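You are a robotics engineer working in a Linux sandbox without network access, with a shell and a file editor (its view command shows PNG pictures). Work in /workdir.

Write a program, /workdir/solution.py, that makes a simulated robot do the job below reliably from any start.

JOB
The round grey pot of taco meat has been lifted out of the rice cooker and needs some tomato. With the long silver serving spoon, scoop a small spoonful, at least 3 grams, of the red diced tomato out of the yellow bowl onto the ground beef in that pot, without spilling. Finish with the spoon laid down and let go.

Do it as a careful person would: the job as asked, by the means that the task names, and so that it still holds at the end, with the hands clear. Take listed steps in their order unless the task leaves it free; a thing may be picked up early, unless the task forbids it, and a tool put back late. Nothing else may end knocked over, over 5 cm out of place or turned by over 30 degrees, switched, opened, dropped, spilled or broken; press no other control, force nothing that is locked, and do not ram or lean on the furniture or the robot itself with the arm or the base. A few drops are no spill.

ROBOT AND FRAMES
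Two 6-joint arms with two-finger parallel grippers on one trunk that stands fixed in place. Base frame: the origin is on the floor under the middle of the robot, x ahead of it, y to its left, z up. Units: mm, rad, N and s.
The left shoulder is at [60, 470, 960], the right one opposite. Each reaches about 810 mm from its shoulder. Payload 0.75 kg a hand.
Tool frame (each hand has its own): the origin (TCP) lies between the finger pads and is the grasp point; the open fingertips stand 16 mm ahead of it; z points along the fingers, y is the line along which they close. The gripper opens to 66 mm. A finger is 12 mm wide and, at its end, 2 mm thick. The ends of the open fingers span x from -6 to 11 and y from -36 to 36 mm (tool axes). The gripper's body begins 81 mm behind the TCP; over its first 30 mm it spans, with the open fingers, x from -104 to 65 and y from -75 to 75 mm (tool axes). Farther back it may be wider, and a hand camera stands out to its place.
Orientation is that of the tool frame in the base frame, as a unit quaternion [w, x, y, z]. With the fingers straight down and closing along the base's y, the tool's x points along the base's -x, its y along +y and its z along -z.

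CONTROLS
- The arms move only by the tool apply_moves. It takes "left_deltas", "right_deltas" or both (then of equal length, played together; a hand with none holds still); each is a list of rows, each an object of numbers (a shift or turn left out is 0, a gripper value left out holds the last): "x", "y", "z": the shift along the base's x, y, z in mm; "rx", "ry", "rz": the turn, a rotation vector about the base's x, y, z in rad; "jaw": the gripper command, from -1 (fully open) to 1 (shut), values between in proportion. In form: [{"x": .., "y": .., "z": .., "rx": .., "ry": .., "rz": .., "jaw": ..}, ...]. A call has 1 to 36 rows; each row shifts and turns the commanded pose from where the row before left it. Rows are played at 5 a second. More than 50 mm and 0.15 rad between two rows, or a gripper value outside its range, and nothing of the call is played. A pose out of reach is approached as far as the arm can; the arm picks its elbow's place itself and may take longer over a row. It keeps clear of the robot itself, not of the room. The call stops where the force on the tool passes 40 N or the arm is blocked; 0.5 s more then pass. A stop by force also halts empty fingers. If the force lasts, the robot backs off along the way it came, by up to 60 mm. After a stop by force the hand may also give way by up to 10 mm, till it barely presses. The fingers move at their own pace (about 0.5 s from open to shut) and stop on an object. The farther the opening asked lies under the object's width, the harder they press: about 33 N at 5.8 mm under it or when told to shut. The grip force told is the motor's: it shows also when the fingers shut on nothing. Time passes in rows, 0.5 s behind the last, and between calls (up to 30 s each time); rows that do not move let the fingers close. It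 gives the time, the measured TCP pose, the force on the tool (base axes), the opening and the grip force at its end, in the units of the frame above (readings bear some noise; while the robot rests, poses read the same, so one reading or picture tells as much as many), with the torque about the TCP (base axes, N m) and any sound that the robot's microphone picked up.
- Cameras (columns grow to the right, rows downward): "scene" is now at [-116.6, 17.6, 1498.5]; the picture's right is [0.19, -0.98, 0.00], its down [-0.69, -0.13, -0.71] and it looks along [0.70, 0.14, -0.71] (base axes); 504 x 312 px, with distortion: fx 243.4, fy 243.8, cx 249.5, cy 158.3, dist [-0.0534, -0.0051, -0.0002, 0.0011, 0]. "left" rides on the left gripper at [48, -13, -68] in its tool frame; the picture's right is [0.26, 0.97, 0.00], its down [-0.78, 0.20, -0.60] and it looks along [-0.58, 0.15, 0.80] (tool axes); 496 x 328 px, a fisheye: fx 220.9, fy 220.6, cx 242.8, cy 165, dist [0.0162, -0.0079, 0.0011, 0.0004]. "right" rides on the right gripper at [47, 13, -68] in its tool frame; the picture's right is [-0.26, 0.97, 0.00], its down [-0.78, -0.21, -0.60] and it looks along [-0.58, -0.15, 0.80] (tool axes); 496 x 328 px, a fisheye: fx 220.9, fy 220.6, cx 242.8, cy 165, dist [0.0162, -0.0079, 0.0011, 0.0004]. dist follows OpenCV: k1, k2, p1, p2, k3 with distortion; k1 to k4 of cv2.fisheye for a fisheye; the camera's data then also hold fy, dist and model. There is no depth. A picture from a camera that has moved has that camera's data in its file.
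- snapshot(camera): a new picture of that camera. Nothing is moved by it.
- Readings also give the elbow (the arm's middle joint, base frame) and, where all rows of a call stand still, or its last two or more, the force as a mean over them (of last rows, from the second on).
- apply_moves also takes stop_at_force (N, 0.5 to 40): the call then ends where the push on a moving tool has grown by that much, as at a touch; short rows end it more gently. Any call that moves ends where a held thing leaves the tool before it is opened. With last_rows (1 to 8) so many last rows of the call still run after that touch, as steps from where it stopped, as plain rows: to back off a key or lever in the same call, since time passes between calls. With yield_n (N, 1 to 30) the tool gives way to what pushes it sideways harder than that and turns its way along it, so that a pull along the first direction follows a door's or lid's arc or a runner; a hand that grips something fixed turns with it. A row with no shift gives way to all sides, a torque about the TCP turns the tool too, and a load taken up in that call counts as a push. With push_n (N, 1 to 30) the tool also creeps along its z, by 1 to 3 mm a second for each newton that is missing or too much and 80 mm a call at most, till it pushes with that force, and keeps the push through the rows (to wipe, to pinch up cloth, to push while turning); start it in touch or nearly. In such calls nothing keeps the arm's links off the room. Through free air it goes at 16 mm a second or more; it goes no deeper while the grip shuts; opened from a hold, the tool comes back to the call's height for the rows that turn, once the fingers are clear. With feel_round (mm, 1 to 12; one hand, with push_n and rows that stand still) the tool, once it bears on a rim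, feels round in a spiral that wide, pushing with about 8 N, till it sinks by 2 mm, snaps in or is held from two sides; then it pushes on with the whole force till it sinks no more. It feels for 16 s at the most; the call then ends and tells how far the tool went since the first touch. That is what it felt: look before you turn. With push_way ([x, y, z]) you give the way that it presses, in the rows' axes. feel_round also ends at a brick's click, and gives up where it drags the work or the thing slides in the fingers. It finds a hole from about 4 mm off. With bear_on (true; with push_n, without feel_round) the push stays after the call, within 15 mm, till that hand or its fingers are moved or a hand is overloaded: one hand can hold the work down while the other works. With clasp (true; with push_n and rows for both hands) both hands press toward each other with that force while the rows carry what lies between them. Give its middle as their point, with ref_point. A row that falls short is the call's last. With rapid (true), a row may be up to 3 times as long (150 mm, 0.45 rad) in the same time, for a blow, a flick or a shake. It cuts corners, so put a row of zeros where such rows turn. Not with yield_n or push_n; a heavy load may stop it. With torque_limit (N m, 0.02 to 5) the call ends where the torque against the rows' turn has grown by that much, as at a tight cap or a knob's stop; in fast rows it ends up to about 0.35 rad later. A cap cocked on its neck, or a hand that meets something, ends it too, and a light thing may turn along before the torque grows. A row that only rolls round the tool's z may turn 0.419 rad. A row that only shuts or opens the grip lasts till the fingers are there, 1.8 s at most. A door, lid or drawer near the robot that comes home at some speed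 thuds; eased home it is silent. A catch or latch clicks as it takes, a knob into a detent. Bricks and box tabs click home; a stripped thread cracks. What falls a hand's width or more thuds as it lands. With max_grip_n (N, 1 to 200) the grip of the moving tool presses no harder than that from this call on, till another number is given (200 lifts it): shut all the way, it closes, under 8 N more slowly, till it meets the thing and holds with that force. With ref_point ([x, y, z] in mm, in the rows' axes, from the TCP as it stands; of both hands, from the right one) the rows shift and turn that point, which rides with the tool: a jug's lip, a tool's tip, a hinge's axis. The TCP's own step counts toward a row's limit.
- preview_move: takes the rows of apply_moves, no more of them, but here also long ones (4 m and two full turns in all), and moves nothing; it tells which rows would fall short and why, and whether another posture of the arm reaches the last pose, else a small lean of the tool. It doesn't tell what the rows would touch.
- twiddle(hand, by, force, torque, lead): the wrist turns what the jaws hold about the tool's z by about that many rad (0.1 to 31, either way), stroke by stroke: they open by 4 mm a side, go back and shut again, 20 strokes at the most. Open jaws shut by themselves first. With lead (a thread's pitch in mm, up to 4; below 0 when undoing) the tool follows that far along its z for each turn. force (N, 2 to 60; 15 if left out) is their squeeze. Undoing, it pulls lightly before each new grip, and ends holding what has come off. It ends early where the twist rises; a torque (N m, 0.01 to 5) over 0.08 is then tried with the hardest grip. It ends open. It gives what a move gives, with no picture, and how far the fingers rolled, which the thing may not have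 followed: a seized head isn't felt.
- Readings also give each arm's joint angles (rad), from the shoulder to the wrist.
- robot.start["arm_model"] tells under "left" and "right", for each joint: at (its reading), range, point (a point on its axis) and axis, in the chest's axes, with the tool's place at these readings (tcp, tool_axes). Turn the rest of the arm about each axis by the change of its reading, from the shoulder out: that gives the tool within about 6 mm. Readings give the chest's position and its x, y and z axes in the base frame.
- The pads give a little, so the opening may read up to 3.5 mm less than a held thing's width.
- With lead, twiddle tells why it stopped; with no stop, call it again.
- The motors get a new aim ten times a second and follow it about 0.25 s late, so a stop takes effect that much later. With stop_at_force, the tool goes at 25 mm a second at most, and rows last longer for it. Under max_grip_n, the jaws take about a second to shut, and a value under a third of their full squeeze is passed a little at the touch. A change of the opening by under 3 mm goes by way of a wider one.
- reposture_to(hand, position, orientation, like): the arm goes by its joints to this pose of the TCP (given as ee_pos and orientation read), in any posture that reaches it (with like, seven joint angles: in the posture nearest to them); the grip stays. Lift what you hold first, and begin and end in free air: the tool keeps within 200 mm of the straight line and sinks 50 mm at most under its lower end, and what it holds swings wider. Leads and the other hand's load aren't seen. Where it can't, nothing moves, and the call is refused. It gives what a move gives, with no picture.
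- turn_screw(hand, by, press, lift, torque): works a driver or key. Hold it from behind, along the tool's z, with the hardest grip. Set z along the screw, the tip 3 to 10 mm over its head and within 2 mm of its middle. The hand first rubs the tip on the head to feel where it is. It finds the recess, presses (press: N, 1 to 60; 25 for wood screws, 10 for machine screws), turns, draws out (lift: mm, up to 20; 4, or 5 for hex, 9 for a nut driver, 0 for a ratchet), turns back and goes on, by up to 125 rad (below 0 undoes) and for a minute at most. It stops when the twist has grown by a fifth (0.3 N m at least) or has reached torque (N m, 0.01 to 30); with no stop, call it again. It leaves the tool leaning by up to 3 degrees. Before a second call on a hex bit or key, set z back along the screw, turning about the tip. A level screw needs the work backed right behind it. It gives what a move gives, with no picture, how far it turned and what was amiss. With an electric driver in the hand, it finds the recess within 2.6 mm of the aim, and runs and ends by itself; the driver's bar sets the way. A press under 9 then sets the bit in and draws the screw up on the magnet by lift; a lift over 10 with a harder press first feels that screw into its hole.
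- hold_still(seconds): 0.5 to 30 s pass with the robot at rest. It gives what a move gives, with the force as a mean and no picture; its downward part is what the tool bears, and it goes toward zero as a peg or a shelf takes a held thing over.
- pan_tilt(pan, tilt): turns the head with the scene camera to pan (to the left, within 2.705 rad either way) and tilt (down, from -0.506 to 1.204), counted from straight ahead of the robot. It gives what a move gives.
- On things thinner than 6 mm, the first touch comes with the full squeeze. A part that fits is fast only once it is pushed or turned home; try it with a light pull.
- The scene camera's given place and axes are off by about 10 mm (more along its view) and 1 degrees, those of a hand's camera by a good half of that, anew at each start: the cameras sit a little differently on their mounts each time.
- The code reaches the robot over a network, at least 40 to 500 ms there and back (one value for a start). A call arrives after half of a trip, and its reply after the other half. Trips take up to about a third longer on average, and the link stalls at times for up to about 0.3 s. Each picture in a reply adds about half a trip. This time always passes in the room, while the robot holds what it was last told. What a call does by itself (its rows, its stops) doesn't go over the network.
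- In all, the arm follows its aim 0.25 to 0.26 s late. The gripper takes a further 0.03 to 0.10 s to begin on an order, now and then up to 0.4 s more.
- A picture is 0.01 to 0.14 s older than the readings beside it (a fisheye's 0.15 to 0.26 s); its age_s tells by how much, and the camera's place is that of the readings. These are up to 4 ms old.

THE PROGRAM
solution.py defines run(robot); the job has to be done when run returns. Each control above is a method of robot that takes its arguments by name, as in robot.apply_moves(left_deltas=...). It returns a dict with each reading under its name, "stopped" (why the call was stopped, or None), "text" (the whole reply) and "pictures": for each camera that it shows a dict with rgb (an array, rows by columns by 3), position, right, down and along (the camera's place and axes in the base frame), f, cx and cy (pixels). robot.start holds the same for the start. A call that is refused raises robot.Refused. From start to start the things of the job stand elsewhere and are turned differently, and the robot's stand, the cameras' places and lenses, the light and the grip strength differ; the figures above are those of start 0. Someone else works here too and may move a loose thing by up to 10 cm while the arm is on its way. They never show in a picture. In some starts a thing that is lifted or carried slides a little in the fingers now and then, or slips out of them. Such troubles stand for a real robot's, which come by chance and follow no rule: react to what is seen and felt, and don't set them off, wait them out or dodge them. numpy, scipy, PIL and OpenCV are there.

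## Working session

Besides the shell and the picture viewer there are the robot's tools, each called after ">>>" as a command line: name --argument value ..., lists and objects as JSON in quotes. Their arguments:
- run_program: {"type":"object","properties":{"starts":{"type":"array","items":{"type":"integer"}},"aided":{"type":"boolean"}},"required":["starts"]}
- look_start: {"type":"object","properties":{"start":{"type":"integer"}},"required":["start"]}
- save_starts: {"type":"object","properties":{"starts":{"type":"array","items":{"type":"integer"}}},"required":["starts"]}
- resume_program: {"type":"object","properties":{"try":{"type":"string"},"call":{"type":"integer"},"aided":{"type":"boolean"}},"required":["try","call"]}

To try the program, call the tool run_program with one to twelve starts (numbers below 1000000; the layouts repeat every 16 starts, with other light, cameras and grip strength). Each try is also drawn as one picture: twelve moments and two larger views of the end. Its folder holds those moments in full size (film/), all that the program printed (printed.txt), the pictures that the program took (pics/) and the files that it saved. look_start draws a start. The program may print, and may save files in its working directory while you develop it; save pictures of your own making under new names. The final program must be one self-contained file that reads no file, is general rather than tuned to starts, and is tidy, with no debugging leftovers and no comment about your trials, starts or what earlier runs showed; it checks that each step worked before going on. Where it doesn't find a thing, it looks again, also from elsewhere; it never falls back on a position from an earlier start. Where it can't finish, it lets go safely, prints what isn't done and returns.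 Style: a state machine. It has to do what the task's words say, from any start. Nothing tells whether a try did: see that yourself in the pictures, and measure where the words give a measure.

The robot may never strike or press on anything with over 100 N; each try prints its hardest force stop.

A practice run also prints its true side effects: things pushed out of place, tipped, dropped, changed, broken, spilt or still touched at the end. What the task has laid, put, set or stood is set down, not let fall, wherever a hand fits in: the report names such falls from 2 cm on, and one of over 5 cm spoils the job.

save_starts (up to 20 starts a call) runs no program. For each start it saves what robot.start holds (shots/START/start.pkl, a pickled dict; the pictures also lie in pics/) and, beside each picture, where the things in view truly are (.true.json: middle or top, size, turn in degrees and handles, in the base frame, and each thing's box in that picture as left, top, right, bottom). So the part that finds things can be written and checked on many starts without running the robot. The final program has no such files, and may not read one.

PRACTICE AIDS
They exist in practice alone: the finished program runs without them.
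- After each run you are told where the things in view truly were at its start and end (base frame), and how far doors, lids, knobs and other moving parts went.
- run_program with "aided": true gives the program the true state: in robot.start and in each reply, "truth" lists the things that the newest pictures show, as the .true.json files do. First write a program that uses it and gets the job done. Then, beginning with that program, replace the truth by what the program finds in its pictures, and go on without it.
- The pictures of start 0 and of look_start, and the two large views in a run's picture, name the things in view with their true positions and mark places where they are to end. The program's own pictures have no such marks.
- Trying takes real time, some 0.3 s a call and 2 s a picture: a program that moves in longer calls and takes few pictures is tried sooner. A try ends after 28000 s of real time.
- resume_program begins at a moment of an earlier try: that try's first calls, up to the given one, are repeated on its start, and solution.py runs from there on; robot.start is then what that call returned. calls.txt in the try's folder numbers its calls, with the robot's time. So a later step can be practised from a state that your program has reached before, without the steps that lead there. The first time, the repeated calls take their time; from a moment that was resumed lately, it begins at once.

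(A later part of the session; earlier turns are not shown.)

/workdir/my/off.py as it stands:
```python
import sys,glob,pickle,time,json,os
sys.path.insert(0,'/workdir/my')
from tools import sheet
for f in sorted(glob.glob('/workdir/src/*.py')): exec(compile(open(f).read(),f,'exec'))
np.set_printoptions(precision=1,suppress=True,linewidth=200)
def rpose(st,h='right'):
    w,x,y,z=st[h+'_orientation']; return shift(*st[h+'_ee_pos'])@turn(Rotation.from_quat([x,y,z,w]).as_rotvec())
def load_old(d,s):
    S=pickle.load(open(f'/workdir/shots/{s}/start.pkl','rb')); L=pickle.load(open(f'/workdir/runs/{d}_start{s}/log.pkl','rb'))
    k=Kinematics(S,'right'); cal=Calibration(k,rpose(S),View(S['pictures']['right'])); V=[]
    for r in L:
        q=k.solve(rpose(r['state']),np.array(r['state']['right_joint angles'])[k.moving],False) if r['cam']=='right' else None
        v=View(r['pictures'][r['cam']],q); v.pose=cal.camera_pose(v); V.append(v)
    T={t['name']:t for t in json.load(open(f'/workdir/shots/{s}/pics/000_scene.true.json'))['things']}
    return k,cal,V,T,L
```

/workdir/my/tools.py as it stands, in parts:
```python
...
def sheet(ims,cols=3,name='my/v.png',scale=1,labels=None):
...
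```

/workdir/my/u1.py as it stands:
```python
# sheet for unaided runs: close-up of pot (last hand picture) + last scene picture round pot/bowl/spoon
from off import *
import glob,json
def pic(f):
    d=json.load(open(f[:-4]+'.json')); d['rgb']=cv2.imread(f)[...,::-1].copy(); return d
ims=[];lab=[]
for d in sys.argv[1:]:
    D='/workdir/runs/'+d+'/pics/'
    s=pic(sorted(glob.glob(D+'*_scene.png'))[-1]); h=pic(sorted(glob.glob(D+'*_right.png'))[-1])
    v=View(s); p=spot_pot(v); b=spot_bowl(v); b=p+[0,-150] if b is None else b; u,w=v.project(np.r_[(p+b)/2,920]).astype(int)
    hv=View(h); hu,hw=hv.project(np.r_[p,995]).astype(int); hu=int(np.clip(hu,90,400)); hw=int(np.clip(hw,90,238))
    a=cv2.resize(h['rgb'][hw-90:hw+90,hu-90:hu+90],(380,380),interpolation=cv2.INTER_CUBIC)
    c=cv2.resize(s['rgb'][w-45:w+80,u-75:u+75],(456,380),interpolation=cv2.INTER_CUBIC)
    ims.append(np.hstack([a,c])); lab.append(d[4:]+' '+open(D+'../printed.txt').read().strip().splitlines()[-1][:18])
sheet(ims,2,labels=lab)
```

```bash
cd /workdir/my && python u1.py 044_start3008 044_start3009 044_start3010 044_start3011 044_start3012 044_start3013 && cp v.png v_a.png && python u1.py 044_start3014 044_start3015 044_start3016 044_start3017 044_start3018 044_start3019 && cp v.png v_b.png; for i in $(seq 3008 3019); do echo "== $i"; cat ../runs/044_start$i/printed.txt; done
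```

```text
== 3008
Done: 5.4 g of tomato or more is on the beef, and the spoon lies on the counter.
== 3009
Done: 7.0 g of tomato or more is on the beef, and the spoon lies on the counter.
== 3010
Done: 5.1 g of tomato or more is on the beef, and the spoon lies on the counter.
== 3011
lift: the right arm stopped: stopped in row 15 (right hand): the held thing left the tool; the commanded pose is now the measured one
Done: 7.8 g of tomato or more is on the beef, and the spoon lies on the counter.
== 3012
Done: 5.1 g of tomato or more is on the beef, and the spoon lies on the counter.
== 3013
Done: 5.1 g of tomato or more is on the beef, and the spoon lies on the counter.
== 3014
lift: the right arm stopped: stopped in row 12 (right hand): the held thing left the tool; the commanded pose is now the measured one
lift: the spoon sits badly in the fingers
Done: 10.1 g of tomato or more is on the beef, and the spoon lies on the counter.
== 3015
Done: 6.1 g of tomato or more is on the beef, and the spoon lies on the counter.
== 3016
Done: 7.1 g of tomato or more is on the beef, and the spoon lies on the counter.
== 3017
Done: 4.4 g of tomato or more is on the beef, and the spoon lies on the counter.
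== 3018
Done: 4.9 g of tomato or more is on the beef, and the spoon lies on the counter.
== 3019
Done: 6.7 g of tomato or more is on the beef, and the spoon lies on the counter.
```

View /workdir/my/v_a.png

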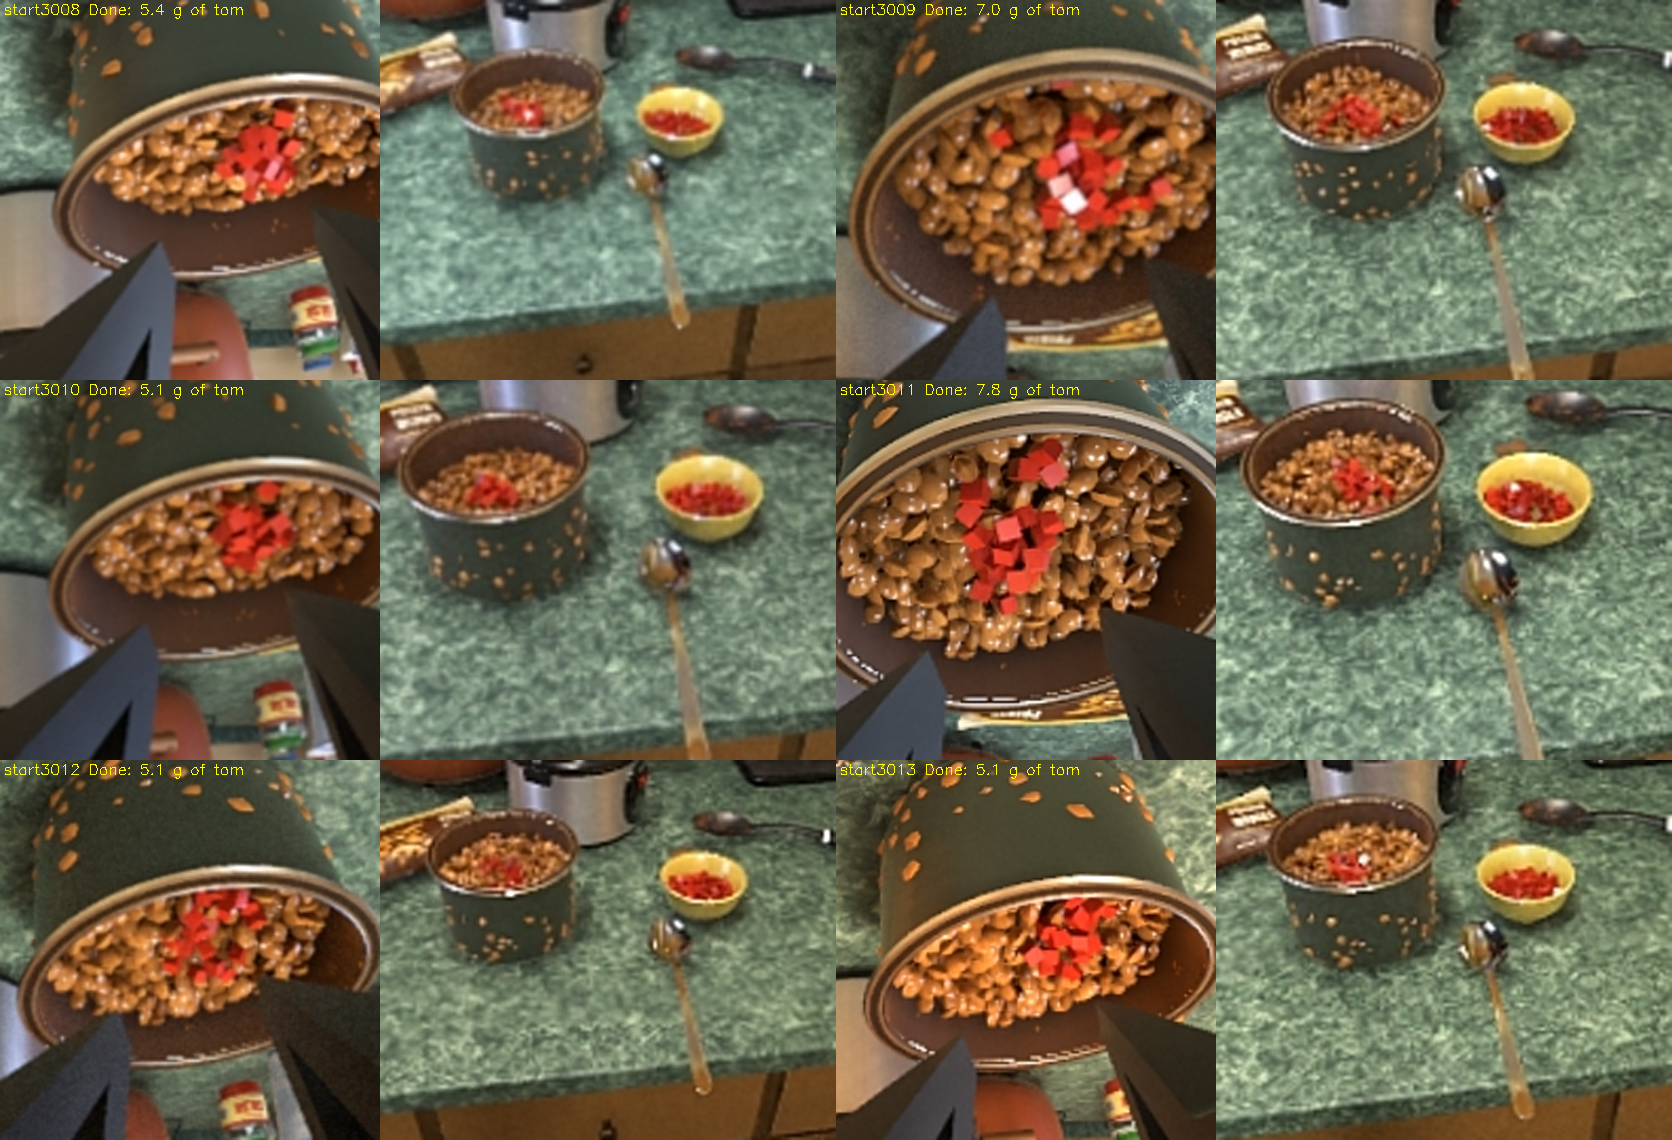

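View /workdir/my/v_b.png

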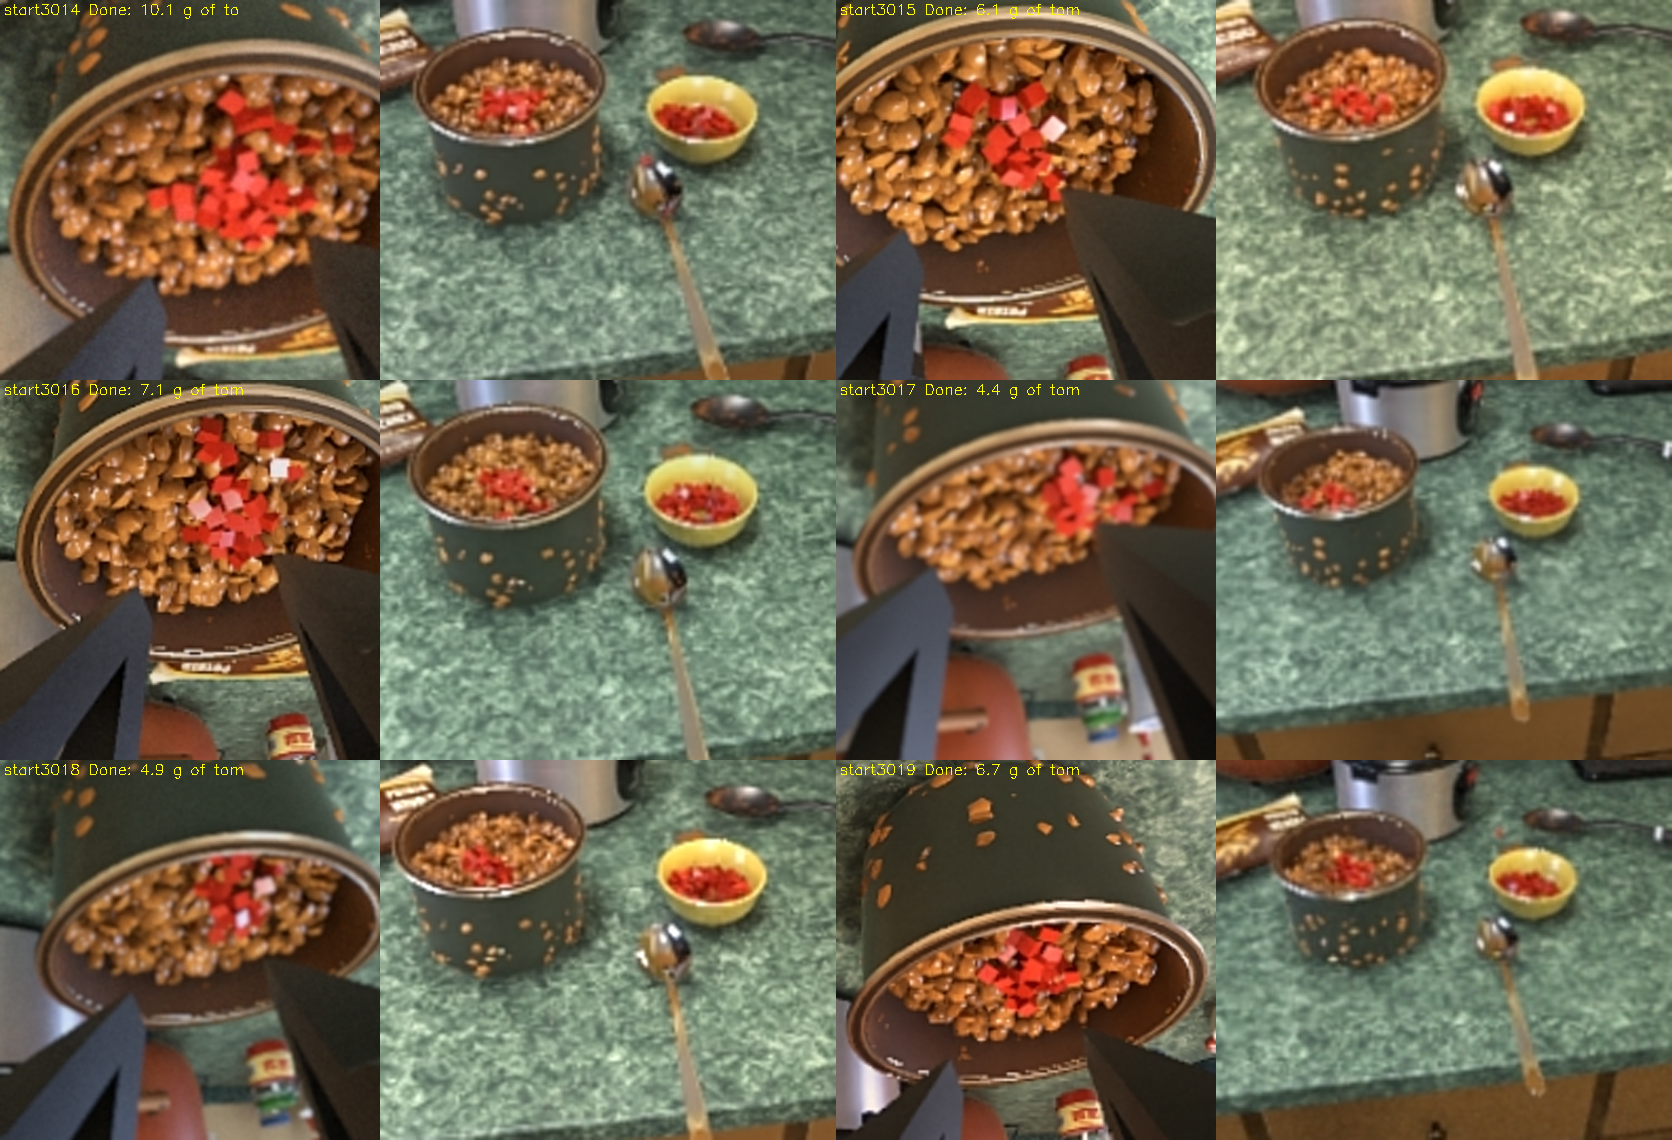

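```bash
cd /workdir/runs && ls 044_start3014 044_start3014/pics 044_start3014/film 044_start3019/pics; cat ../my/u2.py ../my/u3.py
```

```text
044_start3014:
calls.txt
film
film.png
pics
printed.txt
solution.py

044_start3014/film:
00_0s.png
01_9s.png
02_53s.png
03_76s.png
04_95s.png
05_120s.png
06_174s.png
07_187s.png
08_238s.png
09_278s.png
10_317s.png
11_327s.png

044_start3014/pics:
000_left.json
000_left.png
000_right.json
000_right.png
000_scene.json
000_scene.png
006_scene.json
006_scene.png
007_scene.json
007_scene.png
008_scene.json
008_scene.png
010_right.json
010_right.png
014_right.json
014_right.png
018_right.json
018_right.png
021_right.json
021_right.png
025_right.json
025_right.png
029_right.json
029_right.png
032_right.json
032_right.png
037_right.json
037_right.png
042_right.json
042_right.png
057_scene.json
057_scene.png
060_right.json
060_right.png
064_right.json
064_right.png
068_right.json
068_right.png
070_scene.json
070_scene.png
071_scene.json
071_scene.png
072_scene.json
072_scene.png
074_right.json
074_right.png
078_right.json
078_right.png
082_right.json
082_right.png
085_right.json
085_right.png
089_right.json
089_right.png
092_right.json
092_right.png
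096_right.json
096_right.png
101_right.json
101_right.png
106_right.json
106_right.png
127_scene.json
127_scene.png
128_scene.json
128_scene.png
129_scene.json
129_scene.png
131_right.json
131_right.png
134_right.json
134_right.png
138_right.json
138_right.png
141_right.json
141_right.png
144_right.json
144_right.png
148_right.json
148_right.png
151_right.json
151_right.png
156_right.json
156_right.png
160_right.json
160_right.png
169_scene.json
169_scene.png
170_scene.json
170_scene.png
181_scene.json
181_scene.png
182_scene.json
182_scene.png
185_scene.json
185_scene.png
190_scene.json
190_scene.png
201_scene.json
201_scene.png
202_scene.json
202_scene.png
205_right.json
205_right.png
207_scene.json
207_scene.png

044_start3019/pics:
000_left.json
000_left.png
000_right.json
000_right.png
000_scene.json
000_scene.png
006_scene.json
006_scene.png
007_scene.json
007_scene.png
008_scene.json
008_scene.png
010_right.json
010_right.png
014_right.json
014_right.png
018_right.json
018_right.png
021_right.json
021_right.png
025_right.json
025_right.png
029_right.json
029_right.png
032_right.json
032_right.png
037_right.json
037_right.png
042_right.json
042_right.png
052_scene.json
052_scene.png
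053_scene.json
053_scene.png
063_scene.json
063_scene.png
064_scene.json
064_scene.png
068_scene.json
068_scene.png
074_scene.json
074_scene.png
086_scene.json
086_scene.png
087_scene.json
087_scene.png
090_right.json
090_right.png
093_scene.json
093_scene.png
from off import *
import glob,json
ims=[];lab=[]
for d in sys.argv[1:]:
    for f in sorted(glob.glob('/workdir/runs/'+d+'/pics/*_scene.png'))[4:]:
        im=cv2.imread(f)[...,::-1]; ims.append(cv2.resize(im[50:170,160:330],(408,288),interpolation=cv2.INTER_CUBIC)); lab.append(f[-13:-10])
sheet(ims,4,labels=lab)
from off import *
import glob,json
def pic(f):
    d=json.load(open(f[:-4]+'.json')); d['rgb']=cv2.imread(f)[...,::-1].copy(); return d
for D in sorted(glob.glob('/workdir/runs/%s*/pics/'%sys.argv[1])):
    v=View(pic(sorted(glob.glob(D+'*_scene.png'))[-1])); h=View(pic(sorted(glob.glob(D+'*_right.png'))[-1])); p=spot_pot(v)
    print(D.split('/')[3],[round(float(tomato_area(x,np.r_[p,996],86)/GRAM_ON_BEEF),1) for x in (v,h)],end='; ')
```

```bash
cd /workdir && sed -n 1,420p solution.py
```

```text
"""Spoon diced tomato from the yellow bowl onto the beef in the pot.

A state machine for the right arm.  It first calibrates the arm and the cameras on the pattern of the
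counter, then takes the spoon, scoops, tips the spoonful into the pot and lays the spoon down again.
Lengths are in mm; angles are in degrees, except for joint angles and rotation vectors (rad).
"""
from collections import Counter
from functools import cache
from itertools import product

import cv2
import numpy as np
from scipy.interpolate import PchipInterpolator
from scipy.ndimage import map_coordinates
from scipy.optimize import least_squares
from scipy.spatial.transform import Rotation

COUNTER_Z, COUNTER_COLOUR = 900.0, (116, 133, 109)
BOWL_RADIUS, BOWL_HEIGHT = 57.0, 50.0
BOWL_PROFILE = [(BOWL_RADIUS, BOWL_HEIGHT), (53, 35), (49, 22), (43, 11), (33, 3)]  # outer radius, height
POT_RADIUS, POT_HEIGHT, BEEF_HEIGHT = 94.0, 123.0, 91.0

# The spoon as it lies: x runs from the end of the handle to the tip, z is up from the counter.
SPOON_LENGTH, NECK, HEAD_MIDDLE = 268.0, 187.0, 224.0
SPOON_X = [0, 3, 9, 20, 40, 60, 86, 136, 156, 171, 186, 190, 197, 208, 222, 236, 250, 260, 266, 268]
SPOON_Z = [-1, -1, -1, -.7, 1, 3.3, 7, 16, 19, 20.5, 19.3, 19, 19, 18.5, 18, 18, 17.5, 17, 17, 17]
SPOON_HALF_WIDTH = [2, 6, 8.5, 8.6, 8.5, 8, 7.2, 5.3, 4.6, 4.4, 5, 12, 20, 26.5, 28.5, 26.5, 20, 12.5, 6, 1]


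class Trouble(Exception):
    """A step could not be done."""


# ---------------------------------------------------------------------------------------- geometry

def turn(rotation_vector):
    pose = np.eye(4)
    pose[:3, :3] = cv2.Rodrigues(np.asarray(rotation_vector, float))[0]
    return pose


def shift(x=0.0, y=0.0, z=0.0):
    pose = np.eye(4)
    pose[:3, 3] = x, y, z
    return pose


def attitude(heading=0.0, dip=0.0, roll=0.0):
    """A frame whose x axis has this heading, dips under the horizontal by dip and is rolled about itself."""
    heading, dip, roll = np.radians([heading, dip, roll])
    return turn([0, 0, heading]) @ turn([0, dip, 0]) @ turn([roll, 0, 0])


def hand_attitude(heading, dip):
    """The tool's axes with the fingers pointing that way, closing level, and the camera on the underside."""
    return attitude(heading, dip + 90)


def nudge(six):
    """A small motion given as a shift and a rotation vector in degrees."""
    return shift(*six[:3]) @ turn(np.radians(six[3:]))


def carry(pose, points):
    return np.asarray(points, float) @ pose[:3, :3].T + pose[:3, 3]


def difference(goal, start):
    """The shift and the rotation vector, in base axes, that lead from one pose to another."""
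    return goal[:3, 3] - start[:3, 3], Rotation.from_matrix(goal[:3, :3] @ start[:3, :3].T).as_rotvec()


def between(start, goal, step, turn_step):
    """Evenly spaced poses after start, up to and with goal."""
    way, spin = difference(goal, start)
    count = int(max(np.linalg.norm(way) / step, np.degrees(np.linalg.norm(spin)) / turn_step)) + 1
    origin = start[:3, 3]
    return [shift(*(origin + way * t)) @ turn(spin * t) @ shift(*-origin) @ start
            for t in np.arange(1, count + 1) / count]


def heading_of(vector):
    return np.degrees(np.arctan2(vector[1], vector[0]))


def circle(centre, radius, z, count=72):
    angles = np.arange(count) * 2 * np.pi / count
    return np.c_[centre[0] + radius * np.cos(angles), centre[1] + radius * np.sin(angles), np.full(count, z)]


def ramp(value, low, high):
    return np.clip((value - low) / (high - low), 0, 1)


def climb(score, start, steps, halvings=5):
    """Pattern search for a local maximum; gives its place and its score."""
    best, top = np.array(start, float), score(np.array(start, float))
    moves = np.vstack([np.diag(steps), -np.diag(steps)]).astype(float)
    for _ in range(halvings):
        for _ in range(12):
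            scores = [score(best + move) for move in moves]
            if max(scores) <= top:
                break
            best, top = best + moves[np.argmax(scores)], max(scores)
        moves /= 2
    return best, top


class Kinematics:
    """One arm as the robot's model describes it; q holds the angles of its six moving joints."""
    LEVER = 200.0

    def __init__(self, start, side):
        model = start["arm_model"][side]
        limits = np.array(model["range"])
        self.moving = np.flatnonzero(limits[:, 1] > limits[:, 0])
        self.low, self.high = (limits[self.moving] + [0.07, -0.07]).T
        self.low[2] = 0.6  # with the elbow any straighter, friction reads as a great force on the tool
        self.rest = np.array(model["at"])[self.moving]
        self.points = np.array(model["point"])[self.moving] + start["chest position"]
        axes = np.array(model["axis"])[self.moving]
        self.axes = axes / np.linalg.norm(axes, axis=1, keepdims=True)
        tool_axes = Rotation.from_matrix(np.array(model["tool_axes"]).T).as_rotvec()
        self.tool = shift(*np.add(model["tcp"], start["chest position"])) @ turn(tool_axes)
        self.shoulder = self.points[1]

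    def links(self, q):
        pose, poses = np.eye(4), []
        for point, axis, angle in zip(self.points, self.axes, q - self.rest):
            joint = turn(axis * angle)
            joint[:3, 3] = point - joint[:3, :3] @ point
            pose = pose @ joint
            poses.append(pose)
        return np.array(poses)

    def pose(self, q):
        return self.links(q)[-1] @ self.tool

    def solve(self, goal, q, limited=True):
        """The joint angles near q that give this pose, or None."""
        for _ in range(40):
            links = self.links(q)
            pose = links[-1] @ self.tool
            way, spin = difference(goal, pose)
            error = np.r_[way, self.LEVER * spin]
            if np.linalg.norm(error) < 0.05:
                return q
            axes = np.einsum("nij,nj->ni", links[:, :3, :3], self.axes)
            points = np.einsum("nij,nj->ni", links[:, :3, :3], self.points) + links[:, :3, 3]
            jacobian = np.hstack([np.cross(axes, pose[:3, 3] - points), self.LEVER * axes]).T
            step = jacobian.T @ np.linalg.solve(jacobian @ jacobian.T + 4 * np.eye(6), error)
            q = q + step * min(1.0, 0.3 / np.abs(step).max())
            if limited:
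                q = np.clip(q, self.low, self.high)
        return None if limited else q


# ---------------------------------------------------------------------------------------- pictures

class Grid:
    """A level raster in the base frame; its rows run along y and its columns along x."""

    def __init__(self, centre, reach, cell):
        self.cell = cell
        line = np.arange(-reach, reach + cell / 2, cell)
        self.x, self.y = np.meshgrid(centre[0] + line, centre[1] + line)

    def at(self, z):
        return np.dstack([self.x, self.y, np.full_like(self.x, z, float)])

    def place(self, column, row):
        return np.array([self.x[0, 0] + column * self.cell, self.y[0, 0] + row * self.cell])


def balanced(rgb):
    """The picture without its colour cast: the counter, which is the greenest surface, gets its known colour."""
    smooth = cv2.blur(rgb, (7, 7))
    colours = smooth[smooth.mean(axis=2) > 40]
    greenness = np.log(colours + 12) @ [-1, 1.4, -0.4]
    counter = np.median(colours[greenness > np.percentile(greenness, 92) - 0.08], axis=0)
    return rgb * np.float32(COUNTER_COLOUR / counter)


class View:
    """A picture with its lens, the camera's pose and maps of the colours that matter here."""

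    def __init__(self, picture, q=None):
        self.q = q
        self.rgb = balanced(np.asarray(picture["rgb"], np.float32))
        axes = Rotation.from_matrix(np.array([picture["right"], picture["down"], picture["along"]]).T)
        self.given_pose = self.pose = shift(*picture["position"]) @ turn(axes.as_rotvec())
        self.focal = np.array([picture["f"], picture.get("fy", picture["f"])])
        self.centre = np.array([picture["cx"], picture["cy"]])
        self.dist = np.array(picture.get("dist", np.zeros(5)), float)
        self.fisheye = picture.get("model") == "fisheye"

        logs = np.log(cv2.GaussianBlur(self.rgb, (0, 0), 0.6) + 12)
        self.light = logs.mean(axis=2)
        redness, yellowness = logs[..., 0] - logs[..., 1], logs[..., 1] - logs[..., 2]
        green = (cv2.blur(redness, (5, 5)) < -0.03) & (cv2.blur(yellowness - redness, (5, 5)) > 0.12)
        self.counter = (green & (self.light > np.log(50))).astype(np.float32)
        self.not_counter = ramp(redness, -0.08, 0.05)
        self.tomato = ramp(redness, 0.45, 0.6) * ramp(redness - yellowness, 0.3, 0.5)
        self.yellow = ramp(yellowness, 0.3, 0.55) * ramp(redness, 0.42, 0.3) * ramp(redness, -0.12, -0.02)
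        self.brown = ramp(redness, 0.08, 0.25)
        self.dull = ramp(redness, 0.15, 0.05) * ramp(self.light, 4.65, 4.45)
        grain = np.sqrt(np.abs(cv2.cornerMinEigenVal(self.light, 3)))
        grain /= np.average(grain, weights=self.counter + 1e-6)
        self.beef = ramp(redness, 0.15, 0.3) * ramp(redness, 0.7, 0.55) * ramp(grain, 0.8, 1.6)

    def project(self, points):
        x, y, z = np.moveaxis(carry(np.linalg.inv(self.pose), points), -1, 0)
        k = self.dist
        if self.fisheye:
            radius = np.hypot(x, y) + 1e-9
            angle = np.arctan2(radius, z)
            gain = angle * np.polyval([*k[3::-1], 1], angle ** 2) / radius
            u, v, seen = x * gain, y * gain, angle < 1.05
        else:
            x, y = x / np.maximum(z, 1), y / np.maximum(z, 1)
            square = x * x + y * y
            gain = np.polyval([k[4], k[1], k[0], 1], square)
            u = x * gain + 2 * k[2] * x * y + k[3] * (square + 2 * x * x)
            v = y * gain + 2 * k[3] * x * y + k[2] * (square + 2 * y * y)
            seen = square < 2.5
        return np.where(seen[..., None], np.stack([u, v], -1) * self.focal + self.centre, -9.0)

    def sample(self, layer, points):
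        """The values of one of the maps where these points appear; zero outside the picture."""
        pixels = self.project(points)
        return map_coordinates(layer, [pixels[..., 1], pixels[..., 0]], order=1)


class Calibration:
    """The errors of the joint readings and of the cameras' mounts.

    They are chosen so that the pattern of the counter coincides in all pictures.
    """
    # Six joints, the hand camera's mount, the scene camera's mount, the arm's height over the counter.
    SPREAD = np.r_[1.5, .4, .4, 3, 1.5, 2, 6, 6, 8, .6, .6, .6, 12, 12, 20, 1.2, 1.2, 1.2, 10]

    def __init__(self, kinematics, tool_pose, hand_view):
        self.kinematics = kinematics
        self.errors = np.zeros(len(self.SPREAD))
        self.mount = np.linalg.inv(tool_pose) @ hand_view.given_pose

    def tool_pose(self, q):
        return shift(z=self.errors[18]) @ self.kinematics.pose(q + np.radians(self.errors[:6]))

    def joints_for(self, tool_pose, near):
        """The joint readings at which the tool truly has this pose, or None."""
        offsets = np.radians(self.errors[:6])
        q = self.kinematics.solve(shift(z=-self.errors[18]) @ tool_pose, near + offsets)
        return None if q is None else q - offsets

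    def camera_pose(self, view):
        if view.q is None:
            return view.given_pose @ nudge(self.errors[12:18])
        return self.tool_pose(view.q) @ self.mount @ nudge(self.errors[6:12])

    def fit(self, views, centre):
        """Fits the errors to these views of the counter round centre; tells whether they then agree."""
        for cell, search, tolerance in ((3.0, 18, 3.0), (2.0, 6, 1.0), (1.5, 3, 0.5)):
            pairs, rays = self._match(views, Grid(centre, 390, cell), search)
            if len(pairs) < 60:
                return False

            def residuals(errors):
                self.errors = errors
                gaps = self._gaps(views, pairs, rays) / tolerance
                square = (gaps ** 2).sum(axis=1, keepdims=True) + 1e-12
                return np.r_[(gaps * np.sqrt(np.log1p(square) / square)).ravel(), errors / self.SPREAD]

            self.errors = least_squares(residuals, self.errors, x_scale=self.SPREAD, max_nfev=40, ftol=1e-5).x
            for view in views:
                view.pose = self.camera_pose(view)
        agreeing = pairs[np.linalg.norm(self._gaps(views, pairs, rays), axis=1) < 1.5]
        tied_in = np.bincount(agreeing.ravel(), minlength=len(views)) > 12
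        return len(agreeing) > 0.6 * len(pairs) and tied_in.sum() >= max(5, 0.7 * len(views))

    def _gaps(self, views, pairs, rays):
        poses = np.array([self.camera_pose(view) for view in views])[pairs]
        ways, eyes = np.einsum("npij,npj->npi", poses[..., :3, :3], rays), poses[..., :3, 3]
        spots = eyes[..., :2] + ways[..., :2] * (COUNTER_Z - eyes[..., 2:]) / ways[..., 2:]
        return spots[:, 0] - spots[:, 1]

    @staticmethod
    def _match(views, grid, search):
        """Patches of the counter found in two views: the views' numbers and the ray in each camera's axes."""
        half = int(27 / grid.cell)
        plane, patterns, usable = grid.at(COUNTER_Z), [], []
        for view in views:
            light = view.sample(view.light, plane)
            patterns.append(cv2.GaussianBlur(light, (0, 0), 0.8) - cv2.GaussianBlur(light, (0, 0), 9 / grid.cell))
            eye = view.pose[:3, 3]
            steep = np.hypot(grid.x - eye[0], grid.y - eye[1]) < 2.2 * (eye[2] - COUNTER_Z)
            usable.append(steep & (cv2.blur(view.sample(view.counter, plane), (2 * half + 3,) * 2) > 0.97))
        pairs, rays = [], []
        wide = half + search
        for row in range(wide, len(plane) - wide, half):
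            for column in range(wide, len(plane) - wide, half):
                seen = [i for i in range(len(views)) if usable[i][row, column]]
                for a, b in zip(seen, np.roll(seen, 1) if len(seen) > 2 else seen[1:]):
                    patch = patterns[a][row - half:row + half + 1, column - half:column + half + 1]
                    area = patterns[b][row - wide:row + wide + 1, column - wide:column + wide + 1]
                    fit = cv2.matchTemplate(area, patch, cv2.TM_CCOEFF_NORMED)
                    _, peak, _, (u, v) = cv2.minMaxLoc(fit)
                    if peak < 0.55 or not (0 < u < 2 * search and 0 < v < 2 * search):
                        continue
                    du, dv = ((after - before) / (4 * peak - 2 * before - 2 * after + 1e-9)
                              for before, after in (fit[v, [u - 1, u + 1]], fit[[v - 1, v + 1], u]))
                    spots = grid.place(column, row), grid.place(column + u + du - search, row + v + dv - search)
                    pairs.append((a, b))
                    rays.append([carry(np.linalg.inv(views[i].pose), [*spot, COUNTER_Z])
                                 for i, spot in zip((a, b), spots)])
        return np.array(pairs), np.array(rays)


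# ---------------------------------------------------------------------------------------- finding things

WORK_AREA = Grid((480, -120), 420, 4.0)


def ring_mean(layer, inner, outer):
    """For each cell of the work area, the mean of a map over a ring round it."""
    line = np.arange(-(outer // WORK_AREA.cell), outer // WORK_AREA.cell + 1) * WORK_AREA.cell
    radius = np.hypot(*np.meshgrid(line, line))
    kernel = ((radius >= inner) & (radius <= outer)).astype(np.float32)
    return cv2.filter2D(layer, -1, kernel / kernel.sum(), borderType=cv2.BORDER_CONSTANT)


def best_cell(score):
    _, top, _, cell = cv2.minMaxLoc(score)
    return WORK_AREA.place(*cell), top


def spot_bowl(view):
    """Roughly where the yellow bowl with something red in it stands, or None."""
    plane = WORK_AREA.at(COUNTER_Z + BOWL_HEIGHT)
    yellow, red = view.sample(view.yellow, plane), view.sample(view.tomato, plane)
    both = np.minimum(ring_mean(yellow, 30, BOWL_RADIUS), 3 * ring_mean(red, 0, BOWL_RADIUS))
    shape = ring_mean(yellow + red, 0, BOWL_RADIUS) - ring_mean(yellow + red, BOWL_RADIUS + 4, BOWL_RADIUS + 24)
    place, score = best_cell(shape * ramp(both, 0.1, 0.3))
    return place if score > 0.25 else None


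def bowl_outline(view, centre, gap):
    """Points, at the height of the rim, that this view sees on the bowl's outline set outward by gap."""
    eye, (radius, height) = view.pose[:3, 3], np.transpose(BOWL_PROFILE)
    scale = (eye[2] - COUNTER_Z - BOWL_HEIGHT) / (eye[2] - COUNTER_Z - height)
    rings = np.array([circle(eye[:2] + (centre - eye[:2]) * k, r * k + gap, COUNTER_Z + BOWL_HEIGHT)
                      for r, k in zip(radius, scale)])
    outermost = (rings * circle((0, 0), 1, 0)).sum(axis=2).argmax(axis=0)
    return rings[outermost, np.arange(len(outermost))]


def fit_bowl(views, place):
    """The bowl's centre near place, and how clearly its outline shows."""
    def score(centre):
        return np.mean([view.sample(layer, bowl_outline(view, centre, -2.5))
                        - view.sample(layer, bowl_outline(view, centre, 2.5)) for view, layer in zip(views, layers)])

    layers = [(view.rgb[..., :2].min(axis=2) - view.rgb[..., 2]) / 100 for view in views]
    return climb(score, place, [8, 8], 6)


def spot_pot(view):
    """Roughly where the round pot stands, or None: a brown disc, crumbly within, on top of a dull grey wall."""
    plane = WORK_AREA.at(COUNTER_Z + POT_HEIGHT)
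    brown = view.sample(view.brown, plane)
    shape = ring_mean(brown, 0, POT_RADIUS - 6) - ring_mean(brown, POT_RADIUS + 2, POT_RADIUS + 25)
    beef = ring_mean(view.sample(view.beef, plane), 0, 70)
    wall = ring_mean(view.sample(view.dull, WORK_AREA.at(COUNTER_Z)), 0, 70)
    place, score = best_cell(shape * ramp(beef, 0.2, 0.5) * ramp(wall, 0.2, 0.55))
    return place if score > 0.4 else None


def fit_pot(views, place):
    """The centre of the pot's rim near place, and how clearly the rim shows: a bright line round brown."""
    def score(centre):
        inside, rim, outside = (circle(centre, POT_RADIUS + gap, COUNTER_Z + POT_HEIGHT - 1) for gap in (-11, -4, 3))
        total = 0.0
        for view in views:
            light = [view.sample(view.light, line) for line in (inside, rim, outside)]
            total += np.mean(np.clip(light[1] - np.maximum(light[0], light[2]), -0.1, 0.4))
            total += np.mean(view.sample(view.brown, inside) - view.sample(view.brown, outside)) / 2
        return total / len(views)

    return climb(score, place, [10, 10])


@cache
def spoon_outline(gap=0.0):
    """Points round the spoon's edge, in its own frame, set outward by gap."""
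    knots = np.c_[SPOON_X, SPOON_HALF_WIDTH, SPOON_Z]
    run = np.r_[0, np.cumsum(np.linalg.norm(np.diff(knots[:, :2], axis=0), axis=1))]
    curve, along = PchipInterpolator(run, knots), np.arange(0, run[-1], 3.0)
    side, tangent = curve(along), curve(along, 1)
    side += gap * np.c_[-tangent[:, 1], tangent[:, 0], 0 * along]
    return np.vstack([side, side[::-1] * [1, -1, 1]])


def lying(x, y, heading, roll=0.0, dip=0.0):
    """The pose of the spoon on the counter with its neck at x, y; it may rest on its head a little tilted."""
    return (shift(x, y, COUNTER_Z + 18) @ attitude(heading) @ shift(HEAD_MIDDLE - NECK)
            @ attitude(0, dip, roll) @ shift(-HEAD_MIDDLE, 0, -18))


def spot_spoon(view):
    """Roughly how the silver spoon lies on the counter, as arguments of lying(), or None."""
    plane = WORK_AREA.at(COUNTER_Z + 12)
    foreign = view.sample(view.not_counter, plane)
    silver = view.sample(view.not_counter * ramp(view.light, 4.27, 4.57), plane)
    u, v = np.meshgrid(*[np.arange(-200, 201, WORK_AREA.cell)] * 2)

    def mean_over(layer, part):
        return cv2.filter2D(layer, -1, (part / part.sum()).astype(np.float32), borderType=cv2.BORDER_CONSTANT)

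    found, top = None, 0.5
    for heading in range(-180, 180, 3):
```

```bash
cd /workdir/my && cat > u4.py <<'E'
from off import *
import glob
ims=[];lab=[]
for d,fs in (('044_start3014',['008','170','181','182','185','207']),('044_start3019',['008','053','063','064','068','093'])):
    for f in fs:
        im=cv2.imread('/workdir/runs/%s/pics/%s_scene.png'%(d,f))[...,::-1]
        ims.append(cv2.resize(im[55:155,190:330],(560,400),interpolation=cv2.INTER_CUBIC)); lab.append(d[-4:]+' '+f)
sheet(ims,3,labels=lab)
E
python u4.py
```

```text
(no output)
```

View /workdir/my/v.png

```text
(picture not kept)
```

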